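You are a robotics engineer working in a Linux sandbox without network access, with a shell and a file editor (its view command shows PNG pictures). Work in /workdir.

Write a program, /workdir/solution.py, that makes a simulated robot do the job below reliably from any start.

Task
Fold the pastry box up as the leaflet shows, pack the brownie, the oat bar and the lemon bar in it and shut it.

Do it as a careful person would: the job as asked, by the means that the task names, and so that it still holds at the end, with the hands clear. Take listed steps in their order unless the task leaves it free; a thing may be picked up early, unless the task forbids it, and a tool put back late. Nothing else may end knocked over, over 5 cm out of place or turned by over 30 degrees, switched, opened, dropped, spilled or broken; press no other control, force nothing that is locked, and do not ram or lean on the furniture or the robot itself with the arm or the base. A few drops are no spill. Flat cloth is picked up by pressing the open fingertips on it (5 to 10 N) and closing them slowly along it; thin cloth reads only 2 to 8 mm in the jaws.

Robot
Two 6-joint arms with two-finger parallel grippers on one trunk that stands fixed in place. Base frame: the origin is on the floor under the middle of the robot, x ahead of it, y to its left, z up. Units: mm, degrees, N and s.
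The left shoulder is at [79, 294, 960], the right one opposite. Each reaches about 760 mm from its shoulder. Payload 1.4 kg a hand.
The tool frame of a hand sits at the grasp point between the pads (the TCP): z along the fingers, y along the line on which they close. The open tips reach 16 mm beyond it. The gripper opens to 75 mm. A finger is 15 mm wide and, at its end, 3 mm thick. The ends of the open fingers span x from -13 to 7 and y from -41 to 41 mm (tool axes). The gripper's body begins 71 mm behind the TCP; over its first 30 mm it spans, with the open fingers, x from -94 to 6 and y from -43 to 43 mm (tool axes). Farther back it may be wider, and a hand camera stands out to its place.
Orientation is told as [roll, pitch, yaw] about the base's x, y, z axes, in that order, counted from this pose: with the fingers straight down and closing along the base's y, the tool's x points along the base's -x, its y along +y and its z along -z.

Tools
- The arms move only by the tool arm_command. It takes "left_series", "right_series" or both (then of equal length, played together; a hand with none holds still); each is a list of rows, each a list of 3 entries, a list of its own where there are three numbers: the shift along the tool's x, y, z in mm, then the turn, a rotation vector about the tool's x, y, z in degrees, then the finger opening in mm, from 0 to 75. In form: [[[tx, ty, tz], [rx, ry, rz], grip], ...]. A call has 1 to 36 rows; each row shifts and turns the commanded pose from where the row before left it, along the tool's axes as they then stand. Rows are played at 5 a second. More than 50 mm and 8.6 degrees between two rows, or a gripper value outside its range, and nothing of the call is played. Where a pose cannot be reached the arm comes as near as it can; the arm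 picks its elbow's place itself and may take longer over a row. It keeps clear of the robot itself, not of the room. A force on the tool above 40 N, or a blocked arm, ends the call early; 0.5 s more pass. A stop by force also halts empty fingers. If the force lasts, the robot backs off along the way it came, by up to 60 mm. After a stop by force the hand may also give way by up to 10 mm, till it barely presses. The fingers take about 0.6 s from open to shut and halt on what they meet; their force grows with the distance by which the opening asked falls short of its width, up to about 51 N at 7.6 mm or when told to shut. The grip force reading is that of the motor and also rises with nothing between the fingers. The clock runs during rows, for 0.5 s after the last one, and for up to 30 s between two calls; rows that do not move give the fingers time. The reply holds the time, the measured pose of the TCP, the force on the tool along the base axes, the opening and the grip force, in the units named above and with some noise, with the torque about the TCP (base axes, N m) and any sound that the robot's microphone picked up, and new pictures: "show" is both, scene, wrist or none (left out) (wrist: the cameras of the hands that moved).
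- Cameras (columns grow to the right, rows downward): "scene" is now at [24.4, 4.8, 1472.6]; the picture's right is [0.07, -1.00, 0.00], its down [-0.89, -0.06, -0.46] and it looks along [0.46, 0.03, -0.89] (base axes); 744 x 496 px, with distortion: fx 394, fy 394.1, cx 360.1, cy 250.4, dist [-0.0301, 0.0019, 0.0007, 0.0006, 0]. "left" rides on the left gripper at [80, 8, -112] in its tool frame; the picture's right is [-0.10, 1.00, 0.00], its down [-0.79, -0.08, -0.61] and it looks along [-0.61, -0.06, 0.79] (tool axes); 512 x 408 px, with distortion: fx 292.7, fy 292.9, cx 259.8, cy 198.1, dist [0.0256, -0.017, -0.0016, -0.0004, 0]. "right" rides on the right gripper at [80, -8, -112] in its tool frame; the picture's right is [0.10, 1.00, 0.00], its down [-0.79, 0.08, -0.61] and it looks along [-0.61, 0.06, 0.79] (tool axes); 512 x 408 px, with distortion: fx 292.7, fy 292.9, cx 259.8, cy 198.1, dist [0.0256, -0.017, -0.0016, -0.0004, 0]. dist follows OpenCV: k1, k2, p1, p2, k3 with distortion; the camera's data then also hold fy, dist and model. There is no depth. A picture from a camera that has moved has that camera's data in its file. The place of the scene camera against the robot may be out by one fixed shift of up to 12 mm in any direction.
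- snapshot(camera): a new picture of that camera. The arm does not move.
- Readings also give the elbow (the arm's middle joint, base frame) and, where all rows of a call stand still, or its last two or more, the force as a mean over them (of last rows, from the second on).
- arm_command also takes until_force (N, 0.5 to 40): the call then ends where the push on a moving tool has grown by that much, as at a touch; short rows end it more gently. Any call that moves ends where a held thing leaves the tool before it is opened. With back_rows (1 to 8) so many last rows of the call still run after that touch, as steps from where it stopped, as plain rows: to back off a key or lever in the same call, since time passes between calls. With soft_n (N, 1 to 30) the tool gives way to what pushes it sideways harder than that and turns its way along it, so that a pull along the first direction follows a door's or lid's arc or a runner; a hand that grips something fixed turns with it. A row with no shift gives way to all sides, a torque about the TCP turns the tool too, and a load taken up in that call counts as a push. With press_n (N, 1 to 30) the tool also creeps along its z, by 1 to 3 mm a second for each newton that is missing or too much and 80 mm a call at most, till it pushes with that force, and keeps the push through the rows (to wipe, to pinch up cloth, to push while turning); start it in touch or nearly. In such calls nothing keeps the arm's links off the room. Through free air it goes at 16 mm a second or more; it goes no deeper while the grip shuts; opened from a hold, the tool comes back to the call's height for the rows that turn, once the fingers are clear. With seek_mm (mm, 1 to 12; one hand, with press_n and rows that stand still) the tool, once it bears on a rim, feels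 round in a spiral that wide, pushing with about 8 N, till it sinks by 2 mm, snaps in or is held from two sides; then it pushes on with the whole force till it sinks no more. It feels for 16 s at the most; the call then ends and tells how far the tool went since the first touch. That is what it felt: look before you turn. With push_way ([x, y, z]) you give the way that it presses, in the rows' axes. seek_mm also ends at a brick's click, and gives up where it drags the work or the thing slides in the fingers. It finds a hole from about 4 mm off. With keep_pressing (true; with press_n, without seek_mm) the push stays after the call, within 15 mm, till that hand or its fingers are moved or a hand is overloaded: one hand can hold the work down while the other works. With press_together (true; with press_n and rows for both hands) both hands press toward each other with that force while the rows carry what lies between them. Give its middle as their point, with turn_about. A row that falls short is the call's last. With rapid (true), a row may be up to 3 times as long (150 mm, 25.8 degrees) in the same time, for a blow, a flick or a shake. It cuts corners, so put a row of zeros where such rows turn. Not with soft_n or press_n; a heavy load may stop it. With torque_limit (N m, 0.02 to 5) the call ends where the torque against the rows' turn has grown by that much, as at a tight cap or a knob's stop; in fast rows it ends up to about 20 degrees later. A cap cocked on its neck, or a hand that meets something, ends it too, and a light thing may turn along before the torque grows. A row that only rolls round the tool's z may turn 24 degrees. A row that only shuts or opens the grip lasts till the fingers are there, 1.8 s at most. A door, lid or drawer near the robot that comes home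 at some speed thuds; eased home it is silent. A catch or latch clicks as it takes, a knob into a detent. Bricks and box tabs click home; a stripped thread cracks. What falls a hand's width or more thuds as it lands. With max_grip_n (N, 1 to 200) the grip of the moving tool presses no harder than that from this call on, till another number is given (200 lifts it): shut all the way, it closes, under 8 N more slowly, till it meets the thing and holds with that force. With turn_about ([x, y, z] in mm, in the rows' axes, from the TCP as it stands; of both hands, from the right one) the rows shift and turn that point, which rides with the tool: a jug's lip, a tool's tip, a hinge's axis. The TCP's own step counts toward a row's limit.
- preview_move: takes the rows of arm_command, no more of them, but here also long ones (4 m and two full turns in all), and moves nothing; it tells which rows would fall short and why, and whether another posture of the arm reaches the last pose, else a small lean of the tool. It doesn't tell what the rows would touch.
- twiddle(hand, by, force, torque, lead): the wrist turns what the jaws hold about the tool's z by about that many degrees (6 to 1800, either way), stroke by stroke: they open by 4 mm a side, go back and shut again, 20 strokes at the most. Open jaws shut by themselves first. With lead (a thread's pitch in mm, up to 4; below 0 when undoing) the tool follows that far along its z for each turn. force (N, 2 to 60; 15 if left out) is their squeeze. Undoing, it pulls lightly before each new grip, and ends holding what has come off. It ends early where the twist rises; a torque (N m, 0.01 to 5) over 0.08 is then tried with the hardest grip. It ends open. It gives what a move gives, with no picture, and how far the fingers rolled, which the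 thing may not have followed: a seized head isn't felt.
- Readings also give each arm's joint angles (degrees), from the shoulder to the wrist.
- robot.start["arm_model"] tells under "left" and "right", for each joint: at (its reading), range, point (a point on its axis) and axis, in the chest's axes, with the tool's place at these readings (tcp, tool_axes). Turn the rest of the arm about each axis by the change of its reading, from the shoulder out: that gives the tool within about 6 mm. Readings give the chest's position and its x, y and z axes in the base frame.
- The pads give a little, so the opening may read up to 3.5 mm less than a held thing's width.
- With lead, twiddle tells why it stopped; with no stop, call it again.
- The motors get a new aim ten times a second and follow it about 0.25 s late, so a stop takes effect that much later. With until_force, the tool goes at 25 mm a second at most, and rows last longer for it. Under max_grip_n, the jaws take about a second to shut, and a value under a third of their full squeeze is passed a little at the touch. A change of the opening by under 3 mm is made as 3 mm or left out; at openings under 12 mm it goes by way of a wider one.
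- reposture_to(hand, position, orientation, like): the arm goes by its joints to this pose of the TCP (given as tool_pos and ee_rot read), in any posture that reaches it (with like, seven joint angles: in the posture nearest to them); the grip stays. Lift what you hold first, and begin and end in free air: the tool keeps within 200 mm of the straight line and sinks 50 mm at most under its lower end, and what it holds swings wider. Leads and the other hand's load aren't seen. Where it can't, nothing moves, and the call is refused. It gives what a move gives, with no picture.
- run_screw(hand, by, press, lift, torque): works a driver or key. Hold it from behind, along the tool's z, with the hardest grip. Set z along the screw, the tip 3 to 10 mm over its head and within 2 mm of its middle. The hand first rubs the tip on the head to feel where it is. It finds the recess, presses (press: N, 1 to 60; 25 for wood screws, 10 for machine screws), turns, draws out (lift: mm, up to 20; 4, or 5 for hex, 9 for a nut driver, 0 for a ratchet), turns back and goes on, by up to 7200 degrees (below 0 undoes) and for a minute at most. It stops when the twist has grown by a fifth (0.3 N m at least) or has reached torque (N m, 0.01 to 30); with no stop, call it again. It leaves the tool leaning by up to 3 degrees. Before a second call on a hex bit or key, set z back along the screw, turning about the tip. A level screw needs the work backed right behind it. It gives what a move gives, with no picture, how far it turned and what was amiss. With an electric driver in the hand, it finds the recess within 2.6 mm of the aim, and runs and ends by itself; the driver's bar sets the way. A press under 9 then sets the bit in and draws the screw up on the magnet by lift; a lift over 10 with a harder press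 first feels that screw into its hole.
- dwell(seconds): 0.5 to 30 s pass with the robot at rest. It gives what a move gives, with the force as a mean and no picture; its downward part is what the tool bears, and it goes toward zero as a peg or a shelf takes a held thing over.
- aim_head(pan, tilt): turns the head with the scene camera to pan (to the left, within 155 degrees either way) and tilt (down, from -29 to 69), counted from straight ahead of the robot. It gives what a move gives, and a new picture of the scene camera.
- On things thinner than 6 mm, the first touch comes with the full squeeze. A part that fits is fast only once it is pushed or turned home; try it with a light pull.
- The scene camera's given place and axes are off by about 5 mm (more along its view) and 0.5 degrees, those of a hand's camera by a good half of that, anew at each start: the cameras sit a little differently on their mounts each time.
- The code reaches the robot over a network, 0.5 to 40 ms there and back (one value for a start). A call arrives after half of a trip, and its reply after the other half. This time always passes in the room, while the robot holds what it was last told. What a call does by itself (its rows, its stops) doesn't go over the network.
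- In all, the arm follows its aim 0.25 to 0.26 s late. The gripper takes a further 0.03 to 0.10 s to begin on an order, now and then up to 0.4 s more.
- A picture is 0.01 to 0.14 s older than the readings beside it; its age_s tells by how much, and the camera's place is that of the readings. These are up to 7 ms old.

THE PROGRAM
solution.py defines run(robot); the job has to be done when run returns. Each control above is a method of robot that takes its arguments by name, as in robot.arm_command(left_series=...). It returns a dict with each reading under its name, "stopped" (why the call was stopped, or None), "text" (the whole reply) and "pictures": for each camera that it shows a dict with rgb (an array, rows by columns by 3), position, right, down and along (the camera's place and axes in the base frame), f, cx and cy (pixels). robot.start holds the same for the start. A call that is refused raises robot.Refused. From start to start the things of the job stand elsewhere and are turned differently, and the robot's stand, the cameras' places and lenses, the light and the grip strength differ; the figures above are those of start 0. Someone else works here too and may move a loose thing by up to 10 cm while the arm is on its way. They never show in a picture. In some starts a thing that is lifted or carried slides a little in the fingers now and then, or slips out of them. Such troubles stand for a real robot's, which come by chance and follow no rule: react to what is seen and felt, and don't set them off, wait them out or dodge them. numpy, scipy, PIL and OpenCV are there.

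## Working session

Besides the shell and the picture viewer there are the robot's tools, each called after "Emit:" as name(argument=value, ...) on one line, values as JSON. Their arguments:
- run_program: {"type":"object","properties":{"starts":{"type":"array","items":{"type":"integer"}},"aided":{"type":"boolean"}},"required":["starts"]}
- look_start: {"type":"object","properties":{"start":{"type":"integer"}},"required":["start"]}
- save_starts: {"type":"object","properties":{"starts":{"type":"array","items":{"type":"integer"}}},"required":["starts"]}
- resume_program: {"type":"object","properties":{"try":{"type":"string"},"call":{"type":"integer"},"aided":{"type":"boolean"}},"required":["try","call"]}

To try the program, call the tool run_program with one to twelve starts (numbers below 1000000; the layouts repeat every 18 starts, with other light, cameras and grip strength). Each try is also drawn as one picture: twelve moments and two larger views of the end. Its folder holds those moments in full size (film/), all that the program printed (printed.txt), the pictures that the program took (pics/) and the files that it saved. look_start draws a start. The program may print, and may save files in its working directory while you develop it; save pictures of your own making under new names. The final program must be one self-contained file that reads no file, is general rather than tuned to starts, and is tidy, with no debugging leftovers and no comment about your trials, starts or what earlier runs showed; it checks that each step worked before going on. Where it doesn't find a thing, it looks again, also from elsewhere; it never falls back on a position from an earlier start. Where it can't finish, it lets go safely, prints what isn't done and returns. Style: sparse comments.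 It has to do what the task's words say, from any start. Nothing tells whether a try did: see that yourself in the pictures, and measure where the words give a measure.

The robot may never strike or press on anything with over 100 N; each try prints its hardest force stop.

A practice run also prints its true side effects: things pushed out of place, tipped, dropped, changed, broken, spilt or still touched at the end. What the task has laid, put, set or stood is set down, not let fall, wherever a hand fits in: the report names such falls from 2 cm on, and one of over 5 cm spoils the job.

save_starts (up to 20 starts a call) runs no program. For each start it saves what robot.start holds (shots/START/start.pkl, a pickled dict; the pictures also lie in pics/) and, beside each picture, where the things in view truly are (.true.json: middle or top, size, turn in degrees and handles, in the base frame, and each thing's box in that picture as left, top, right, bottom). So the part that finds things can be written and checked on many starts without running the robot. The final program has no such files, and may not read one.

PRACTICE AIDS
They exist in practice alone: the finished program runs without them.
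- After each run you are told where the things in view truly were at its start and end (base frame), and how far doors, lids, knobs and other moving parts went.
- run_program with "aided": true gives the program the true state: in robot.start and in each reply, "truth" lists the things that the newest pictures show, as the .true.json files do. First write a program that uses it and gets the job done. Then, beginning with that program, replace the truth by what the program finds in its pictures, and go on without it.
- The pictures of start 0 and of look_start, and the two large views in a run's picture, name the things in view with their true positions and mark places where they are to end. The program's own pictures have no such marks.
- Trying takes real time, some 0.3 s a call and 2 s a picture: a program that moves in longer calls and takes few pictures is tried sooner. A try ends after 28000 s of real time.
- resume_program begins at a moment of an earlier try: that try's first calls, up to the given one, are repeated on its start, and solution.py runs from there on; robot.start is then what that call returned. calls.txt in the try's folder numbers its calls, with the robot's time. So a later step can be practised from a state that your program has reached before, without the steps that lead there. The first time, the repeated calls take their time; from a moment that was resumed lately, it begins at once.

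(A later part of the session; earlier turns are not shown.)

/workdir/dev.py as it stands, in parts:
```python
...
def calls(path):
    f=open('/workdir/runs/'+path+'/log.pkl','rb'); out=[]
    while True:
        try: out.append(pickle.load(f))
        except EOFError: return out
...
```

```bash
cd /workdir && cat src/k_lid.py
```

```text
# ---------------------------------------------------------------- the lid

PUSHERS = combinations((0, 40, -40), (1, -1), (0, 12, -12, 24, -24, 36, -36, 48, -48))


def pusher(option, shape, lean, r, off=0):
    """Shut fingers against the lid's outside, r from its hinge, coming from behind."""
    along, flip, skew = option
    return jaws(origin(unfold(shape)['lid'] @ move(along, r, -CARD / 2 - off)), -lean, 0, flip, skew)


class Raise(Step):
    """Tips the tray so that a finger gets under the lid, and stands the back wall and the lid up."""
    name, guesses = 'back wall', ({'back': 0, 'lid': 0}, {'back': 0, 'lid': 24})
    # Tilt, then the back wall and the lid as the finger would have them, and its lean.
    KEYS = np.array([(45, -22, -14, 66), (45, -8, -4, 66), (20, 22, 6, 66), (0, 52, 13, 63), (0, 90, 24, 55), (0, 28, 5, 60)])

    def __init__(self, angles):
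        self.after, self.r = {**angles, 'back': 37, 'lid': max(angles.get('lid', 0), 8)}, 152 if angles.get('flap', 0) > 25 else 200
        self.tipped = {**angles, 'tilt': 45, 'back': angles.get('back', 0) - 9, 'lid': angles.get('lid', 0) - 5}
        tilt, back, lid, lean = np.insert(self.KEYS, 2, self.KEYS[1:3].mean(0), 0)[[0, 0, 2, 3, 4, 5, 6]].T
        poses = back_off(pusher(PUSHERS.T[..., None], {'tilt': tilt, 'back': back, 'lid': lid}, lean, self.r), (30, 0, 0, 0, 0, 0, 12))
        shape = {**angles, 'tilt': tilt, 'back': np.r_[[self.tipped['back']] * 2, back[2:6], 37],
                 'lid': np.r_[[self.tipped['lid']] * 2, lid[2:6], 8]}
        self.helper = WallGrip(shape)
        self.sketch(PUSHERS, abs(PUSHERS[:, 0]) / 20 + abs(PUSHERS[:, 2]) / 6, poses, [0] * 7, shape, LID_PANELS)

    def do(self, job, side, *option):
        other = OTHER[side]
        grip = inv(job.box) @ job.hands[other].aim

        def pose(tilt, back, lid, lean):
            return job.box @ pusher(option, {'tilt': tilt, 'back': back, 'lid': lid}, lean, self.r)

        job.stand_aside(side, card=apply(job.box, self.swept))
        job.go(other, job.box @ tipped(np.linspace(0, 45, 18)) @ grip)
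        job.angles = self.tipped
        job.approach(side, pose(*self.KEYS[0]), 0, check=False)
        keys = through(self.KEYS[:5], (5, 12, 10, 14))
        job.play({side: pose(*keys), other: job.box @ tipped(keys[0]) @ grip})
        job.angles = self.after
        job.wait(8)
        job.go(side, pose(*through(self.KEYS[[4, 3, 5]], 8)))
        job.withdraw(side, 12)
        return {'back': 6, 'lid': 4}

    def review(self, angles):
        if angles['back'] < 20 and angles['lid'] > 14:
            angles.update(dict.fromkeys(EARS[2:], 79))
        return angles['back'] >= 20


class Wing(Step):
    """Takes a wing of the raised lid by its faces, from the lid's end, and turns it in."""

    def __init__(self, angles, name):
        self.name, self.before, self.start = name, dict(angles), angles.get(name, 0)
        self.after = {**angles, name: 88}
        self.helper = WallGrip({**angles, 'tilt': vec(0, 24, 12)})
        options = combinations((0, 12, 24), (0, 12, -12, 24), (160, 156))
        tilt, skew, top = options.T[..., None]
        turned = self.start + (top - self.start) * (0, 0, 0.5, 1)
        self.sketch(options, tilt / 6 + abs(skew) / 4 + (160 - top), back_off(self.pose(tilt, skew, turned), (55, 0, 0, 0)), (60, 60, 3, 3),
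                    {**angles, name: turned, 'tilt': tilt, 'flap': angles.get('flap', 0) - vec(0, 0, 0, 35)}, [name, 'lid', 'flap'])

    def pose(self, tilt, skew, angle):
        s = outward(self.name)
        return unfold({**self.before, 'tilt': tilt, self.name: angle})[self.name] @ by_faces(144 * s, 32, 90 + 90 * s, s, skew)

    def do(self, job, side, tilt, skew, top):
        other = OTHER[side]
        angles = np.linspace(self.start, top, int((top - self.start) / 5) + 2)
        path = job.box @ self.pose(tilt, skew, angles)
        tipping = job.box @ tipped(np.linspace(0, tilt, 10)) @ inv(job.box) @ job.hands[other].aim
        card = np.vstack([surface({**self.before, 'tilt': share * tilt}, 36) for share in (0, 0.33, 0.67, 1)])
        job.stand_aside(side, card=apply(job.box, card))
        job.go(other, tipping)
        job.angles['tilt'] = tilt
        job.approach(side, path[0], 60, 55, check=False)
        bend(job, side, path, self.name)
        job.angles[self.name] = max(kept(top) - 5, self.start)
        job.go(side, path[angles > kept(top) - 6][::-1])
        job.set_grip(side, 30)
        job.withdraw(side, 55)
        job.go(other, tipping[::-1])
        del job.angles['tilt']
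        return {self.name: 6, 'back': 4}


class Flap(Step):
    """Takes the flap by its faces and bends it over, letting the lid down as far as the arm needs.

    It is left springy: its push against the front wall is what keeps the lid shut.
    """
    name, TOP = 'flap', 134

    def __init__(self, angles):
        self.before, self.start = dict(angles), angles.get('flap', 0)
        self.helper, self.after = WallGrip(self.before), {**angles, 'flap': kept(self.TOP), 'back': 4, 'lid': 3}
        options = combinations((0, 30, -30), (1, -1), (0, 12, -12, 24, -24), (0, 0.3, 0.6))
        along, flip, skew, share = options.T[..., None]
        turned = vec(self.start, self.start, max(self.start, 60), self.TOP, kept(self.TOP))
        shape = self.folds(turned, share)
        self.sketch(options, abs(along) / 20 + abs(skew) / 4 + 4 * share, back_off(self.pose(along, flip, skew, shape), (60, 0, 0, 0, 50)),
                    (60, 60, 3, 3, 30), shape, ['flap'])

    def folds(self, angle, share):
        left = 1 - (1 - share) * np.minimum((angle - self.start) / 60, 1)
        return {**self.before, 'flap': angle, 'back': left * self.before['back'], 'lid': left * self.before['lid']}

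    def pose(self, along, flip, skew, shape):
        return unfold(shape)['flap'] @ by_faces(along, 15, -90, flip, skew)

    def do(self, job, side, along, flip, skew, share):
        angles = np.linspace(self.start, self.TOP, 36)
        path = job.box @ self.pose(along, flip, skew, self.folds(angles, share))
        job.approach(side, path[0], 60, 60)
        bend(job, side, path, 'flap', -Z * np.maximum(angles[:, None] - 70, 0) / 30)
        job.go(side, path[angles > kept(self.TOP) - 3][::-1])
        job.angles = {**self.after, 'back': 5 + share * self.before['back']}
        job.set_grip(side, 30)
        job.withdraw(side, 50)
        return {'back': 8, 'flap': 6}


class Tucker:
    """A helper that holds the front wall down with a fingertip, and then pushes the flap in behind it."""
    opening, touch = 0, ('flap', 'front', 'top', 'inner')
    options = combinations((0, 30, -30), (1, -1), (0, 15, -15, 30, -30))
    cost = abs(options[:, 0]) / 15 + abs(options[:, 2]) / 6

    def __init__(self, shape):
        self.shape, self.option = shape, None

    @staticmethod
    def on_wall(option):
        along, flip, skew = option
        return FRONT @ jaws(vec(along, 92.5, 57), -32, 0, flip, skew)

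    @staticmethod
    def on_flap(option, lid, flap):
        along, flip, skew = option
        P = origin(unfold({'back': 90, 'lid': lid, 'flap': flap})['flap'] @ move(-along, np.interp(lid, (70, 78), (35, 28)), -CARD))
        return FRONT @ jaws(apply(FRONT, P), -45, 0, flip, skew)

    def round_to_flap(self, option, flap):
        return move(0, vec(-32, -12, 0, 0), vec(-8, 0, 0, 0)) @ self.on_flap(option, 55, flap - 29)

    def poses(self, side, boxes):
        option = self.options.T[..., None]
        return boxes[:, None, None] @ join(back_off(self.on_wall(option), (25, 0, 0)), self.round_to_flap(option, self.shape['flap'])[:, ::3],
                                           back_off(self.on_flap(option, vec(65, 78, 78), vec(self.shape['flap'], 105, 105)), (0, 0, 50)))

    def take(self, job, side, option):
        self.option = self.options[option]
        T = job.box @ self.on_wall(self.option)
        job.approach(side, T, 0, 25)
        job.go(side, T, force=ramp(-6 * Z, 4, 1))


class Close(Step):
    """Pushes the lid over from behind while the helper tucks the flap in, and presses it down."""
    name, bearing, pressed = 'lid', vec(0, -30, 0), False
    guesses = [{'back': back, 'lid': lid} for back, lid in ((88, 90), (86, 68), (82, 32), (42, 45), (40, 20))]

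    def __init__(self, angles):
        back, lid = angles['back'], angles['lid']
        self.after = {**angles, 'back': 90, 'lid': 90, 'flap': 85}
        # The back wall, the lid, and the finger's lean, distance from the hinge and distance off the lid.
        self.keys = np.array([(back, lid, 66, 150, 18), (max(back, 60), max(lid, 15), 66, 150, 0), (90, max(lid, 30), 55, 140, 0),
                              (90, 55, 48, 130, 0), (90, 65, 45, 130, 0), (90, 78, 45, 130, 0), (90, 90, 35, 130, 0)])
        keys = self.keys[[0, 0, 2, 3, 3, 4, 5, 6]].T
        shape = {**angles, 'back': keys[0], 'lid': keys[1]}
        self.helper = Tucker(shape)
        poses = back_off(self.pose(PUSHERS.T[..., None], *keys), [38] + [0] * 7)
        self.sketch(PUSHERS, abs(PUSHERS[:, 0]) / 15 + abs(PUSHERS[:, 2]) / 6, poses, [0] * 8, shape, LID_PANELS)

    def pose(self, option, back, lid, lean, r, off=0):
        return pusher(option, {'back': back, 'lid': lid}, lean, r, off)

    def do(self, job, side, *option):
        other, tucker = OTHER[side], self.helper

        def pose(*keys):
            return job.box @ self.pose(option, *keys)

        def tucking(lid, flap):
            return job.box @ tucker.on_flap(tucker.option, lid, flap)

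        def lag():
            return (origin(job.pose(side)) - origin(job.hands[side].aim))[2]

        job.approach(side, pose(*self.keys[0]), 0, 38, check=False)
        job.go(side, pose(*through(self.keys[:4], 10)))
        if not job.has_come_to({'back': 90, 'lid': 55}, {'lid': 3, 'flap': 3}):
            raise Failed('the lid is jammed')
        wall, flap = tucker.on_wall(tucker.option), job.angles['flap']
        job.go(other, job.box @ join(move(0, vec(0, 0, -15), vec(0, 3, 8)) @ wall, tucker.round_to_flap(tucker.option, flap)))
        lid, flap = through([(55, flap - 29), (64, flap - 19), (65, flap), (68, 105), (78, 105)], (6, 5, 10, 10))
        job.play({side: pose(90, lid, np.interp(lid, (55, 64), (48, 45)), 130), other: tucking(lid, flap)})
        job.go(other, back_off(tucking(78, 105), (4, 8)))
        job.withdraw(other, 45)
        usual = lag()
        for keys in np.array_split(through(self.keys[5:], 14), 3, axis=1):
            job.go(side, pose(*keys))
            job.note('closing', keys[1, -1], lag(), usual)
            if lag() > usual + 4:
                break
        else:
            job.go(side, pose(*self.keys[-1]), force=ramp(-10 * Z, 4))
            job.wait(3)
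            job.angles, self.pressed = self.after, True
        job.go(side, up(np.arange(0, 60, 3)) @ job.hands[side].true(read_pose(job.reading, side)))
        job.withdraw(side, 20)
        job.wait(5)
        return {'lid': 6, 'back': 4} if self.pressed else {'lid': 12, 'back': 6, 'flap': 6}

    def review(self, angles):
        if self.pressed and min(angles['back'], angles['lid']) > 80:
            angles.update(back=90, lid=90)
        return shut(angles)


def remaining(angles, shift=0):
    """The leaflet's steps that are still to be done; shift changes the order among like ones."""
    steps = []

    def due(name, least):
        return angles.get(name, 0) < least

    def add(kind, *name):
        nonlocal angles
        if kind in (Wing, Flap, Close) and angles.get('back', 0) + min(angles.get('lid', 0), 0) < 22:
            add(Raise)
        if kind is not Seat and angles.get('grips', 0) >= (1 if kind is Close else 3):
            add(Seat)
        steps.append(kind(angles, *name))
        angles = steps[-1].after

    def rolled(names):
        return names[shift % len(names):] + names[:shift % len(names)]

    if not locked(angles):
        for name in rolled(SIDES):
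            if due(name, 27):
                add(Pinch, name)
            if due(name, 72):
                add(Fold, name)
        if due('inner', 31) and due('front', 20):
            add(Pinch, 'inner')
        for name in rolled(EARS):
            if due(name, 80):
                add(Ear, name)
        if due('front', 20):
            add(Lift)
        add(Lock)
    for name in rolled(EARS[2:]):
        if due(name, 80):
            add(Ear, name)
    if due('flap', 45):
        for name in rolled(WINGS):
            if due(name, 70):
                add(Wing, name)
        add(Flap)
    if not shut(angles):
        add(Close)
    return steps
```

View /workdir/runs/124_start1049/film.png

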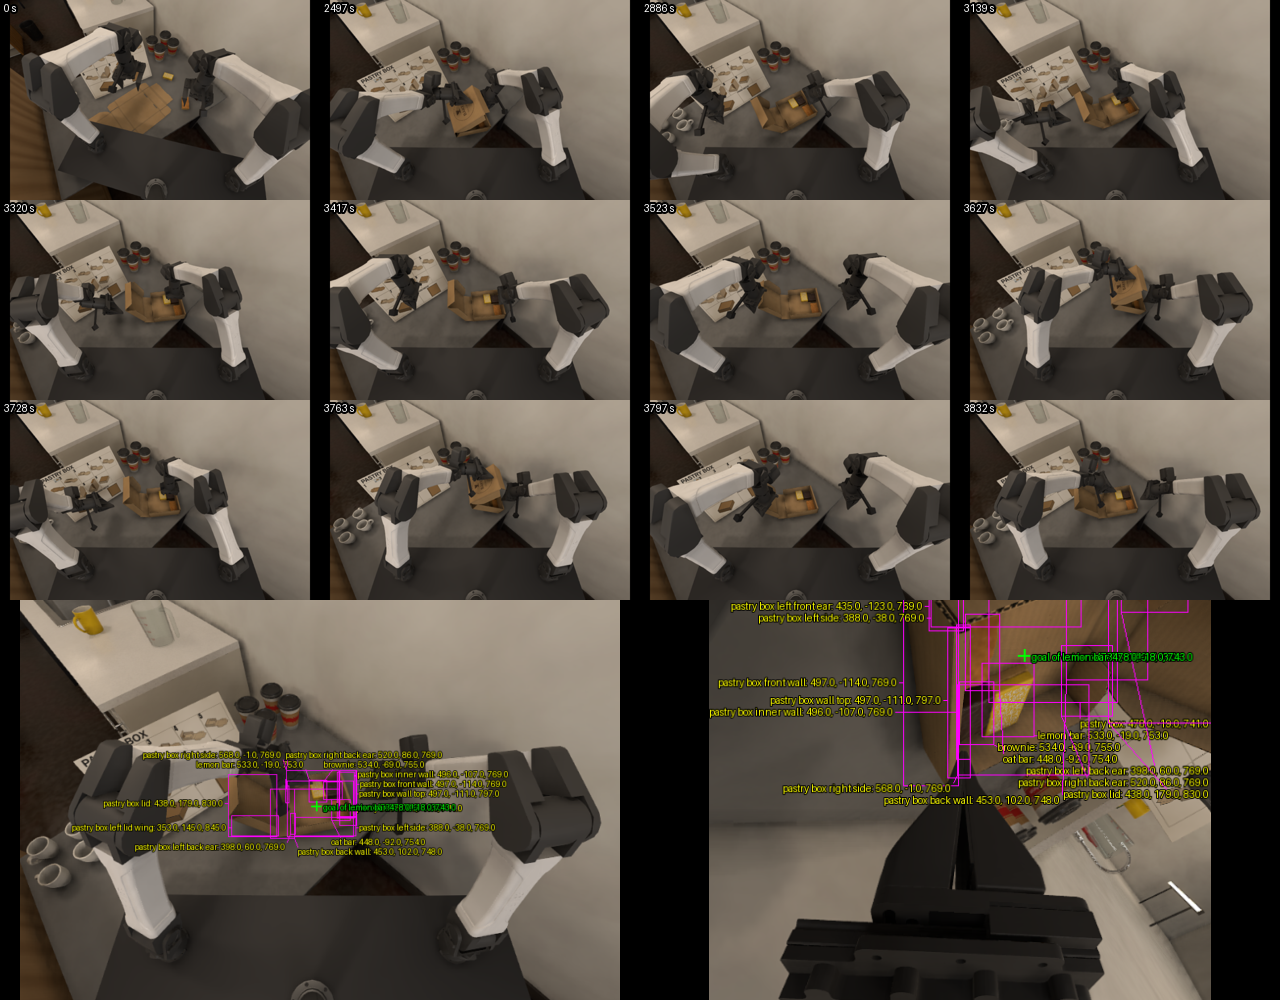

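```bash
cd /workdir && grep -v "arm_command\|snapshot" runs/124_start1049/calls.txt | awk '{printf "%s:%s:%s ", $1,$2,$4}'; echo; echo; grep -v "arm_command\|snapshot" runs/124_start1048/calls.txt | awk '{printf "%s:%s:%s ", $1,$2,$4}'; echo
```

```text
5:9.7:aim_head 6:11.2:aim_head 108:277.4:dwell 122:306.8:dwell 124:312.6:reposture_to 129:329.1:dwell 151:379.9:dwell 180:438.2:dwell 228:552.1:reposture_to 230:558.3:dwell 232:563.7:reposture_to 237:580.2:dwell 257:632.9:dwell 283:686.4:dwell 297:717.0:reposture_to 303:734.2:dwell 323:783.1:dwell 344:834.2:dwell 491:1179.8:dwell 511:1223.9:dwell 532:1273.8:dwell 557:1332.0:dwell 577:1375.8:reposture_to 614:1473.3:dwell 634:1530.0:dwell 658:1588.6:dwell 701:1693.6:dwell 724:1750.9:dwell 762:1848.9:aim_head 763:1855.2:aim_head 764:1862.0:aim_head 765:1869.1:aim_head 766:1875.8:aim_head 767:1882.1:aim_head 769:1887.6:reposture_to 816:2016.6:dwell 856:2124.2:dwell 959:2394.5:reposture_to 1047:2597.1:reposture_to 1078:2690.5:dwell 1108:2765.9:dwell 1138:2841.3:dwell 1169:2917.2:dwell 1190:2972.6:dwell 1220:3044.3:dwell 1250:3117.3:dwell 1310:3272.3:dwell 1352:3373.6:dwell 1383:3449.3:dwell 1392:3463.3:reposture_to 1433:3569.2:dwell 1486:3706.6:dwell 

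5:10.0:aim_head 6:11.5:aim_head 96:229.0:dwell 122:280.8:dwell 136:311.3:dwell 138:317.5:reposture_to 143:334.0:dwell 164:382.5:reposture_to 186:437.2:dwell 341:797.8:dwell 343:803.4:reposture_to 348:820.1:dwell 368:871.9:dwell 452:1050.9:dwell 471:1100.9:dwell 491:1151.8:dwell 513:1204.0:dwell 601:1412.7:dwell 622:1458.0:dwell 658:1561.1:dwell 683:1619.7:dwell 703:1664.0:reposture_to 752:1803.1:dwell 774:1864.0:dwell 808:1946.4:dwell 830:2002.3:dwell 853:2061.3:dwell 931:2265.7:dwell 934:2276.9:dwell 
```

```bash
cd /workdir && cat > sig.py <<'EOF'
import sys
L=[l.split() for l in open(f'runs/{sys.argv[1]}/calls.txt')]; a,b=int(sys.argv[2]),int(sys.argv[3]); out=''
for i in range(a,min(b,len(L))):
    d=float(L[i][1])-float(L[i-1][1]); k=L[i][3]
    if (i+1)%20==0: out+='\n[%d %.0fs] '%(i+1,float(L[i][1]))
    out+={'snapshot':'s','dwell':'DW%.0f'%d,'aim_head':'H','reposture_to':'R','arm_command':'%.0f'%d}.get(k,k[:2])+' '
print(out)
EOF
python3 sig.py 124_start1049 690 1600; python3 sig.py 124_start1048 650 1000
```

```text
s s 3 2 5 s s 3 2 
[700 1685s] 8 DW8 4 1 2 s 1 2 1 1 2 1 2 s 7 s s 3 2 4 
[720 1731s] 4 2 8 2 DW8 4 1 s 1 2 1 2 2 s 7 s s 3 4 2 
[740 1782s] 1 s 3 s 6 7 s 4 4 1 8 s 3 2 2 2 4 s 12 2 
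[760 1841s] s s H H H H H H 5 R s 10 s 5 4 1 3 1 10 s 
[780 1924s] 3 2 2 s 6 3 5 s 5 4 1 5 s 3 2 2 2 2 2 s 
[800 1975s] 7 s s 3 2 4 2 7 s 2 7 1 2 2 4 1 DW6 s 3 s 
[820 2030s] 10 s 10 s s 2 2 3 2 7 s 1 1 2 1 1 2 5 s 12 
[840 2081s] s s 3 2 4 2 7 s 2 7 1 2 2 2 5 1 DW6 s 6 s 
[860 2138s] s 9 s s 3 2 4 2 7 s 1 1 2 1 1 2 2 3 s 11 
[880 2188s] s s 3 2 4 2 7 s 1 1 2 1 1 2 5 3 s s 24 3 
[900 2252s] s s 3 2 3 2 7 s 2 1 2 1 1 2 6 3 s 12 s s 
[920 2302s] 3 2 4 1 2 2 2 s 8 5 s s 3 4 2 1 s 5 s 7 
[940 2348s] s s 3 2 4 2 7 s 1 1 2 1 1 2 5 2 s 10 2 R 
[960 2395s] s s 2 2 4 2 7 s 1 1 2 1 1 2 5 2 s 10 s s 
[980 2440s] 3 2 4 2 7 s 1 1 2 1 1 2 5 3 s 10 s s 3 2 
[1000 2489s] 4 2 7 s 1 1 2 1 1 2 5 2 s 10 s s 2 2 3 2 
[1020 2539s] 7 s 1 1 2 1 1 2 6 3 s 11 s s 3 2 4 2 7 s 
[1040 2585s] 1 1 2 1 1 2 5 R 3 s 9 2 s 2 2 s 12 3 s s 
[1060 2635s] 3 2 6 1 2 1 4 s 7 s s 3 2 5 4 2 8 2 DW8 4 
[1080 2696s] 1 s 1 2 1 3 s 8 s s 3 4 2 1 s 3 s 7 s s 
[1100 2734s] 3 2 3 4 3 2 8 2 DW8 4 1 s 2 2 3 1 3 s 8 s 
[1120 2790s] s 3 4 2 1 s 4 s 6 s s 3 2 4 3 2 8 2 DW8 4 
[1140 2846s] 1 s 1 2 3 1 1 2 s 8 s s 2 4 2 1 s 4 s 7 
[1160 2886s] s s 3 2 4 3 2 8 2 DW8 4 1 s 1 2 3 1 1 2 s 
[1180 2941s] 7 s s 3 2 4 3 2 8 2 DW8 4 1 s 1 2 1 1 2 s 
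[1200 2994s] 8 s s 2 4 2 1 s 4 s 7 s s 3 2 4 2 2 8 2 
[1220 3044s] DW8 4 1 s 1 2 2 1 2 s 9 s s 3 4 2 1 s 4 s 
[1240 3087s] 7 s s 3 2 4 2 2 8 2 DW8 4 1 s 1 2 1 1 2 s 
[1260 3139s] 9 s s 3 4 2 1 s 4 s 7 s s 2 2 1 2 7 s 1 
[1280 3176s] 1 2 1 1 2 3 5 s s 24 s s 3 2 6 2 2 1 2 s 
[1300 3241s] 7 s s 3 2 4 3 2 8 2 DW8 4 1 s 2 2 1 1 3 s 
[1320 3298s] 11 s s 3 2 3 1 2 1 3 s 7 s s 3 4 2 1 s 3 
[1340 3332s] s 7 s s 3 2 3 4 3 2 8 2 DW9 4 1 s 1 2 3 1 
[1360 3388s] 2 2 s 8 s s 2 4 2 1 s 3 s 7 s s 3 2 4 4 
[1380 3431s] 2 8 2 DW8 4 1 s 1 2 1 1 3 R s 8 s s 3 4 2 
[1400 3481s] 1 s 3 s 7 s s 3 2 2 2 7 s 1 1 2 1 1 2 3 
[1420 3523s] 5 s 11 s s 3 2 2 4 3 2 8 2 DW8 4 1 s 1 2 1 
[1440 3580s] 2 2 s 8 s s 3 4 2 1 s 3 s 7 s s 3 2 2 2 
[1460 3627s] 7 s 1 1 2 1 1 2 3 s 17 3 s 3 s 10 s s 3 2 
[1480 3679s] 2 4 4 2 8 2 DW8 4 1 s 1 2 1 1 2 s 8 s s 2 
[1500 3735s] 4 2 1 s 3 s 7 s s 2 2 2 2 7 s 1 1 2 1 1 
[1520 3771s] 2 3 s 17 3 s 3 s 10 s s 2 2 4 2 7 s 1 1 2 
[1540 3829s] 1 1 2 
s 5 s s 3 2 4 DW8 4 
[660 1566s] 1 1 s 1 1 1 3 4 s 8 3 s s 3 1 5 1 2 2 s 
[680 1605s] 2 2 5 DW9 2 1 1 s 1 1 4 s 6 3 3 2 2 s 3 s 
[700 1649s] s 9 6 R 1 2 1 2 4 4 5 4 4 2 s 4 1 6 s 6 
[720 1713s] 3 s s 3 4 2 1 s 3 s 16 s s 3 2 6 1 2 1 3 
[740 1761s] s 7 s s 3 2 2 4 5 2 8 2 DW9 4 1 s 1 2 3 1 
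[760 1817s] 1 2 s 8 s s 3 2 3 8 1 2 2 7 DW8 4 1 2 2 s 
[780 1875s] 1 2 1 2 1 1 2 s 8 s s 3 4 2 1 s 4 s 8 s 
[800 1916s] s 3 2 3 4 2 2 7 DW8 4 1 2 2 s 1 2 1 3 s 8 
[820 1972s] s s 3 2 4 s s 3 2 8 DW8 4 1 2 s 1 2 1 1 3 
[840 2019s] 1 3 s 7 s s 3 2 4 3 2 8 2 DW8 4 1 s 1 2 1 
[860 2072s] 1 2 s 9 s s 3 4 2 1 s 4 s 7 4 s 5 4 1 11 
[880 2132s] 2 s 3 2 2 2 6 s 10 s 5 4 1 9 s 3 1 2 s 5 
[900 2192s] 4 4 s 4 4 1 4 s 3 2 2 2 3 s 7 s s 3 2 3 
[920 2238s] 2 7 s 2 7 1 2 2 2 2 1 DW4 4 1 DW6 s 3 s 
```

```bash
cd /workdir && cat src/i_plan.py
```

```text
# ---------------------------------------------------------------- choosing how and where to work

def jaws(inner, lean, opening, flip, skew=0):
    """In a crease's frame: a hand across it with the inner fingertip at inner, leaning in over the base."""
    return frame(inner) @ turn(X, lean) @ move(0, opening / 2, 0) @ attitude(90 + 90 * flip) @ turn(Y, skew) @ frame(-TIP)


def inner_tip(opening, flip):
    return TIP + vec(0, flip * (opening / 2 + 1.5), 0)


def by_faces(x, y, way, flip, skew=0):
    """In a panel's frame: a hand that holds it by its faces, the fingers pointing that way."""
    return move(x, y, 0) @ turn(Z, way) @ turn(Y, 90) @ turn(Z, 90 * flip) @ turn(Y, skew) @ frame(-TIP)


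def ramp(force, rows, more=0):
    return np.minimum(np.arange(1, rows + more + 1) / rows, 1)[:, None] * force


FRONT = turn(Z, 180)
SLANTS = np.array([(0, 0), (0, 50), (0, -50), (15, 0), (15, 45), (15, -45), (30, 0), (42, 0)], float)


def finger_on(side, P, slant):
    """Shut fingers with their toe on P; slant holds their pitch and how far the hand is swung off the arm's line."""
    return tip_at(P, heading(side, P) + slant[..., 1], slant[..., 0], point=TOE)


class WallMissed(Failed):
    pass


class Step:
    """Something that one hand does to the box, while a helper may hold it.

    Each option has a cost and a few telling poses in the box frame; shape gives the box's angles at these.
    Doing it gives the angles that have to be looked at afterwards; guesses are other ways in which it may have come out.
    """
    helper, bearing, guesses = None, vec(0, 0, 0), ()

    def sketch(self, options, cost, poses, openings, shape, touch):
        self.options, self.cost, self.poses, self.openings = options, np.ravel(cost), poses, np.array(openings, float)
        self.shape, self.touch = shape, touch

    def review(self, angles):
        """Whether the angles that were seen afterwards will do; marks what was in the way as not yet folded."""
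        return True

    def swept(self):
        """Points that the raised card passes through."""
        size = self.poses.shape[:2]
        P = np.vstack([surface({name: np.broadcast_to(angle, size)[i, k] for name, angle in self.shape.items()}, 36)
                       for i in (0, -1) for k in range(size[1])])
        return np.unique(P[P[:, 2] > 15].round(), axis=0)


class Finger:
    """A helper that holds the box down with a fingertip on one of the spots; a late one hovers until it is told to press."""
    opening, touch, option = 0, (), None

    def __init__(self, angles, x, y, late=False):
        spots = lattice(x, y, CARD)
        self.shape, self.spots, self.late = dict(angles), max(bare(angles, spots), spots[:1], key=len), late
        self.cost = (norm(self.spots - self.spots[0])[:, None] / 40 + SLANTS[:, 0] / 15).ravel()

    def poses(self, side, boxes):
        return back_off(finger_on(side, apply(boxes, self.spots)[:, :, None], SLANTS).reshape(len(boxes), -1, 1, 4, 4), (25, 0))

    def take(self, job, side, option):
        self.option = option
        if self.late:
            job.fly(side, self.poses(side, job.box[None])[0, option, 0], 0)
        else:
            self.press(job, side)

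    def press(self, job, side):
        job.press(side, self.poses(side, job.box[None])[0, self.option, 1], 18)
        job.follow()

    def leave(self, job, side):
        job.go(side, up(vec(2, 8)) @ job.pose(side))
        job.withdraw(side, 22)


class WallGrip:
    """A helper that holds the locked tray by its front wall."""
    opening, touch = 16, ('front', 'top', 'inner', 'near front ear', 'far front ear')
    options = combinations((0, 35, -35), (1, -1), (0, 15, -15, 30, -30))
    cost = abs(options[:, 0]) / 15 + abs(options[:, 2]) / 6

    def __init__(self, shape):
        along, flip, skew = self.options.T
        self.shape, self.grips = shape, FRONT @ jaws(vec(along, 88.7, 28), 0, 9.5, flip, skew)

    def poses(self, side, boxes):
        return boxes[:, None, None] @ tipped(self.shape.get('tilt', 0)) @ self.grips[:, None]

    def hover(self, boxes):
        return boxes[..., None, :, :] @ back_off(self.grips, 45)

    def take(self, job, side, option):
        T = job.box @ self.grips[option]
        job.approach(side, T, 30, 45)
        job.go(side, T, [0] * 4, max_grip_n=200)
        job.busy[side] = join(T)
        job.note('wall', job.opening(side))
        if not 6 < job.opening(side) < 13:
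            raise WallMissed('missed the front wall')

    def leave(self, job, side):
        job.set_grip(side, 26)
        job.withdraw(side, 45)
        job.angles = {**job.angles, 'grips': job.angles['grips'] + 1}


class Planner(Carrier):
    """Picks hands, options and the box's place for the steps, and moves the box there."""
    doing = None

    def rate(self, step, boxes, breadth=1):
        """For each place of the box: the margin of the best choice, its cost, hand and option, and the helper's option."""
        each, choices, places = np.arange(len(boxes)), [], boxes[:, None, None]
        P = apply(boxes, step.swept)
        room = np.min([CHEST.distance(P).min(-1) - 4, self.room_gap(P, 0) - 8, self.inland(apply(boxes, step.bearing)) - 15], 0)
        for side, costs in zip(SIDE, step.cost + self.whim((2, len(step.cost)))):
            margins = self.margin(side, places @ step.poses, step.openings, places, step.shape, step.touch).min(-1)
            margins = np.minimum(margins, room.clip(None, ROOMY)[:, None])
            for option in np.argsort(costs - margins - 50 * (margins > 0))[:, :breadth if step.helper else 1].T:
                margin, cost, hold = margins[each, option], costs[option], np.zeros(len(boxes), int)
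                live = margin > 0
                if step.helper and live.any():
                    busy = self.hands[side].spheres(boxes[live, None] @ step.poses[option[live]], step.openings)
                    gap, hold[live] = self.rate_helper(OTHER[side], step.helper, boxes[live], busy)
                    margin[live], cost[live] = np.minimum(margin[live], gap), cost[live] + step.helper.cost[hold[live]]
                choices.append((margin, cost, np.full(len(boxes), side), option, hold))
        best = np.argmax([margin - cost + 50 * (margin > 0) for margin, cost, *_ in choices], 0)
        return [np.array(column)[best, each] for column in zip(*choices)]

    def rate_helper(self, side, helper, boxes, busy):
        """For each box, the margin of the helper's best option while the other arm takes up the busy spheres, and that option."""
        T = helper.poses(side, boxes)
        margin = self.margin(side, T, helper.opening, boxes[:, None, None], helper.shape, helper.touch).min(-1)
        if isinstance(helper, WallGrip):
            margin = np.minimum(margin, self.arm_margin(side, helper.hover(boxes)) + 3)
        i, j = np.nonzero(margin > 0)
        S, spare = self.hands[side].spheres(T[i, j], helper.opening), ARMS_APART - 7 * np.clip(self.setbacks - 1, 0, 2)
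        for k in range(busy.shape[1]):
            margin[i, j] = np.minimum(margin[i, j], arm_gap(S[:, min(k, S.shape[1] - 1)], busy[i, k]) - spare)
        best = (np.minimum(margin, ROOMY) - helper.cost - self.whim(len(helper.cost)) + 50 * (margin > 0)).argmax(1)
        return margin[np.arange(len(boxes)), best], best

    def can(self, step, least=1):
        return self.rate(step, self.box[None], 3)[0][0] > least

    def box_margin(self, boxes):
        """How well the box keeps on the table and clear of the other things."""
        P = apply(boxes, surface(self.angles))
        inland = self.inland(apply(boxes, vec(0, (0, 80), 0))).min(-1)
        return np.min([self.room_gap(P, 0) - 8, self.cake_gap(P, 0) - 10, CHEST.distance(P).min(-1) - 12, inland - 35], 0)

    @contextlib.contextmanager
    def without_cakes(self):
        cakes, self.cakes = self.cakes, {}
        try:
            yield cakes
        finally:
            self.cakes = cakes

    def best_place(self, steps, shun):
        """The place for the box that suits the first step and as many of the next as may be, far from the cakes to shun."""
        rng = np.random.default_rng(1 + self.setbacks)
        boxes = join(self.box, on_table(*rng.uniform((230, -200, -25), (560, 260, 85), (6000, 3)).T))
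        with self.without_cakes() as cakes:
            least = np.minimum(self.box_margin(boxes) + 8, ROOMY)
            P = apply(boxes, surface(self.angles, 60))
            liking = rng.uniform(0, 4, len(boxes)) + 6 * (np.arange(len(boxes)) == 0)
            liking -= (apart(self.box, boxes) * vec(1, 4)[:, None]).sum(0) / 150
            liking -= sum(3 * (cake_block(name, T).distance(P).min(-1) < 30) for name, T in cakes.items())
            liking += sum(norm(origin(boxes) - origin(cakes[name])) / 5 for name in shun) - 99 * bool(shun) * (np.arange(len(boxes)) == 0)
            passed = 0
            for step in steps:
                order = np.argsort(-least - liking)[:(least > (8 if passed else 2)).sum()]
                margins = np.zeros(0)
                while len(margins) < len(order) and (margins > 15).sum() < (40 if step.helper else 300):
                    margins = np.r_[margins, self.rate(step, boxes[order[len(margins):len(margins) + 60]])[0]]
                if not (margins > (8 if passed else 3)).any():
                    break
                order, passed = order[:len(margins)], passed + 1
                boxes, least, liking = boxes[order], np.minimum(least[order], margins), liking[order]
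        self.note('place', passed, len(steps), least.max(), (least > 8).sum(), boxes[(least + liking).argmax()])
        if not passed:
            raise Failed(f'found no place to fold the {steps[0].name}')
        return boxes[(least + liking).argmax()]

    def box_way(self, goal):
        """Poses for the box on its way to the goal, 5 mm apart."""
        def travel(d):
            return norm(d * (1, 1, 4))

        start = vec(*origin(self.box)[:2], yaw_of(self.box))
        end = vec(*origin(goal)[:2], start[2] + wrap(yaw_of(goal) - start[2]))
        way, margins = self.find_way(start, end, lambda x: self.box_margin(on_table(*np.moveaxis(x, -1, 0))), travel, vec(40, 40, 10), least=-14)
        return join(self.box, on_table(*self.paced(way, margins, travel, 5).T))

    def elbow_room(self, step, box):
        """Points that the arms come low over when they do a step with the box there."""
        with self.without_cakes():
            _, _, (side,), (option,), (hold,) = self.rate(step, box[None], 3)
        S = self.hands[side].spheres(box @ step.poses[option], step.openings)
        if step.helper:
            S = np.vstack([S, self.hands[OTHER[side]].spheres(step.helper.poses(OTHER[side], box[None])[0, hold], step.helper.opening)])
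        rims = S[..., None, :] + RADII[:, None, None] * vec((1, -1, 0, 0), (0, 0, 1, -1), 0)
        return footprint(rims[S[..., 2] - RADII < TABLE + 40])

    def clear_way(self, goal, reserved, cramped):
        """Parks the cakes that lie on the box's way and, if it is cramped, at the reserved points."""
        def in_way(name):
            block = cake_block(name, self.cakes[name])
            gaps = block.distance(way * (1, 1, 0) + TABLE * Z).min(-1)
            return gaps[0] < 18 or gaps.min() < min(14, gaps[-1] - 3) or cramped and block.distance(reserved).min(initial=99) < 15

        with self.without_cakes():
            way = apply(self.box_way(goal)[::-4], surface(self.angles, 36))
        for _ in range(8):
            name = next(filter(in_way, self.nearest_first()), None)
            if name is None:
                return
            if not self.park(name, np.vstack([reserved, footprint(way)])):
                raise Failed(f'cannot reach the {name}')

    def slide(self, goal):
        """Drags the blank toward the goal with a fingertip of each hand, as far as they reach."""
        boxes = self.box_way(goal)[:45]
        flat = bare(self.angles, lattice((-125, -60, 0, 60, 125), (-190, -125, -60, 0, 60, 125, 190, 250, 310), CARD))
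        while len(boxes) > 1:
            rows = np.linspace(0, len(boxes) - 1, 6)
            keys, lagging = boxes[rows.astype(int)], boxes[(0.7 * rows).astype(int)]  # the fingertips slip a little
            picks = []
            for side in SIDE:
                hand, P = self.hands[side], np.swapaxes(apply(keys, flat), 0, 1)[:, None]
                T = finger_on(side, P, SLANTS[:, None])
                pushing = hand.leaning(T, 12 * unit(np.gradient(P, axis=2) + 1e-9) - 13 * Z, TOE)
                margins = [self.margin(side, T, 0, at, self.angles) for at in (keys, lagging)] + [self.inland(apply(T, TOE)) - 10]
                margin = np.minimum(np.min(margins + [self.arm_margin(side, pushing) + 4], 0).min(-1),
                                    self.margin(side, back_off(T[:, :, 0], 25), 0, self.box, self.angles, tips=True) - 5)
                margin = margin.clip(None, 22) - SLANTS[:, 0] / 12
                spot = np.flatnonzero(margin.max(1) > 2)
                slant = margin[spot].argmax(1)
                picks.append((flat[spot], SLANTS[slant], margin[spot, slant], hand.spheres(T[spot, slant], 0)))
            (a, _, room_a, arm_a), (b, _, room_b, arm_b) = picks
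            if len(a) and len(b):
                room = np.minimum(np.minimum(room_a[:, None], room_b), arm_gap(arm_a[:, None], arm_b).min(-1) - ARMS_APART)
                score = room + np.minimum(norm(a[:, None] - b), 300) / 15 - 100 * (room < 2) + self.whim(room.shape)
                if score.max() > 0:
                    break
            boxes = boxes[:len(boxes) * 2 // 3]
        else:
            raise Failed('found no hold to slide the box by')
        paths = {}
        for side, (spots, slants, _, _), i in zip(SIDE, picks, np.unravel_index(score.argmax(), score.shape)):
            paths[side] = finger_on(side, apply(boxes, spots[i]), slants[i])
        self.note('slide', len(boxes), boxes[-1], room.flat[score.argmax()])
        for side in SIDE:
            self.stand_aside(side, avoid=self.hands[OTHER[side]].spheres(paths[OTHER[side]][:1], 0))
        for side in SIDE:
            self.press(side, paths[side][0], 13)
        self.make_sure('right')
        self.box = boxes[-1]
        self.rub(paths)
        for side in SIDE:
            self.withdraw(side, 30)
        self.observe({name: 4 for name in SIDES if self.angles.get(name, 0) > 60})

    def rub(self, paths):
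        """Takes pressing fingertips along their paths, pushing on as hard as it takes for them to keep up."""
        ways = {side: unit(np.gradient(apply(path, TOE), axis=0) + 1e-9) for side, path in paths.items()}
        push, last = dict.fromkeys(SIDE, 6.0), len(paths['left']) - 1
        for rows in np.array_split(np.arange(last + 1), last // 6 + 1) + [[last] * 3] * 4:
            for side in SIDE:
                borne = self.reading[side + '_ft_force'][2]
                paths[side] = up(0.15 * (borne - np.clip(borne, 11, 19))) @ paths[side]
            self.play({side: self.hands[side].leaning(paths[side][rows], push[side] * ways[side][rows] - 13 * Z, TOE) for side in SIDE})
            lags = {side: (apply(paths[side][rows[-1]], TOE) - apply(self.pose(side), TOE)) @ ways[side][rows[-1]] for side in SIDE}
            push = {side: np.clip(push[side] + 0.22 * lags[side], 0, 14) for side in SIDE}
            if rows[-1] == last and max(lags.values()) < 2.5 or max(lags.values()) > 40:
                break
        self.note('rubbed', push, lags)
        ends = {side: move(*(apply(self.pose(side), TOE) - apply(path[rows[-1]], TOE))[:2] * (lags[side] > 8), 0) @ path[rows[-1]]
                for side, path in paths.items()}
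        self.play({side: join(self.hands[side].leaning(T, -4 * Z, TOE), up(vec(0, 6)) @ T) for side, T in ends.items()})

    def drag(self, goal):
        """Drags the locked tray toward the goal by its front wall, as far as one hand reaches."""
        boxes, grip, best = self.box_way(goal), WallGrip(self.angles), []
        for side in SIDE:
            margin = self.margin(side, grip.poses(side, boxes)[:, :, 0], 16, boxes[:, None], self.angles, grip.touch)
            least = np.minimum(np.minimum.accumulate(margin), self.arm_margin(side, grip.hover(self.box)) + 3)
            count = (least > 3).sum(0)
            score = 5 * count + np.minimum(least[count - 1, np.arange(len(count))], 15) - grip.cost
            best.append((score.max(), side, score.argmax(), count[score.argmax()]))
        _, side, option, count = max(best)
        if count < 2:
            raise Failed('found no hold to drag the box by')
        path = boxes[:count] @ grip.grips[option]
        self.note('drag', side, count, len(boxes), boxes[count - 1])
        self.stand_aside(OTHER[side], avoid=self.hands[side].spheres(path[::4], 16))
        grip.take(self, side, option)
        self.box, self.busy[side] = boxes[count - 1], None
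        self.go(side, join(path, path[-1]))
        grip.leave(self, side)
        self.observe()

    def approach(self, side, T, opening, distance=30, check=True):
        """Flies a hand to a place behind T, makes sure that the box is still there, and goes in along the fingers."""
        self.fly(side, back_off(T, distance), opening)
        if check:
            self.make_sure(side)
            self.take_aim(side)
        self.busy[side] = None
        self.go(side, back_off(T, [d for d in (70, 55, 42, 30, 20, 13, 8, 4, 1.5, 0) if d < distance]))

    def press(self, side, T, force):
        self.approach(side, T, 0, 25, check=False)
        self.go(side, T, force=ramp(-force * Z, 5, 1), point=TOE)
        if apply(self.pose(side), TOE)[2] > apply(T, TOE)[2] + 7:
            raise Failed('the fingertip met something on its way down')

    def place_for(self, steps, shun=()):
        """Moves the box until the first step can be done, and as many of the next as may be."""
        goal, before = self.best_place(steps, shun), np.inf
        for _ in range(8):
            distance, angle = apart(self.box, goal)
            stuck, before = distance + 4 * angle > before - 4, distance + 4 * angle
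            there = distance < 20 and angle < 6 or stuck
            if there and self.calibrated_at is not None and max(apart(self.box, self.calibrated_at) * vec(1, 3)) > 80:
                self.calibrated_at = None
                with contextlib.suppress(Failed):
                    self.calibrate(5, 0)
            if there and self.can(steps[0]):
                return
            with self.without_cakes():
                cramped = there and self.can(steps[0])
            if cramped:
                goal, before = self.box, np.inf
            elif stuck:
                break
            self.clear_way(goal, self.elbow_room(steps[0], goal), cramped)
            if not cramped:
                (self.drag if locked(self.angles) else self.slide)(goal)
        raise Failed('could not move the box into reach')

    def perform(self, step):
        _, _, (side,), (option,), (hold,) = self.rate(step, self.box[None], 3)
        self.note(type(step).__name__, step.name, side, step.options[option], self.rate(step, self.box[None], 3)[0][0])
        other, self.doing = OTHER[side], step
        if step.helper:
            self.stand_aside(side, avoid=self.hands[other].spheres(step.helper.poses(other, self.box[None])[0, hold], 0))
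            step.helper.take(self, other, hold)
        else:
            self.stand_aside(other, avoid=self.hands[side].spheres(self.box @ step.poses[option], step.openings))
        loose = step.do(self, side, *step.options[option])
        views = [self.look(side)]
        if other in self.busy:
            step.helper.leave(self, other)
        self.observe(loose, views, step.guesses)
        if not step.review(self.angles):
            raise Failed(f'the {step.name} did not stay')
        self.doing = None
```

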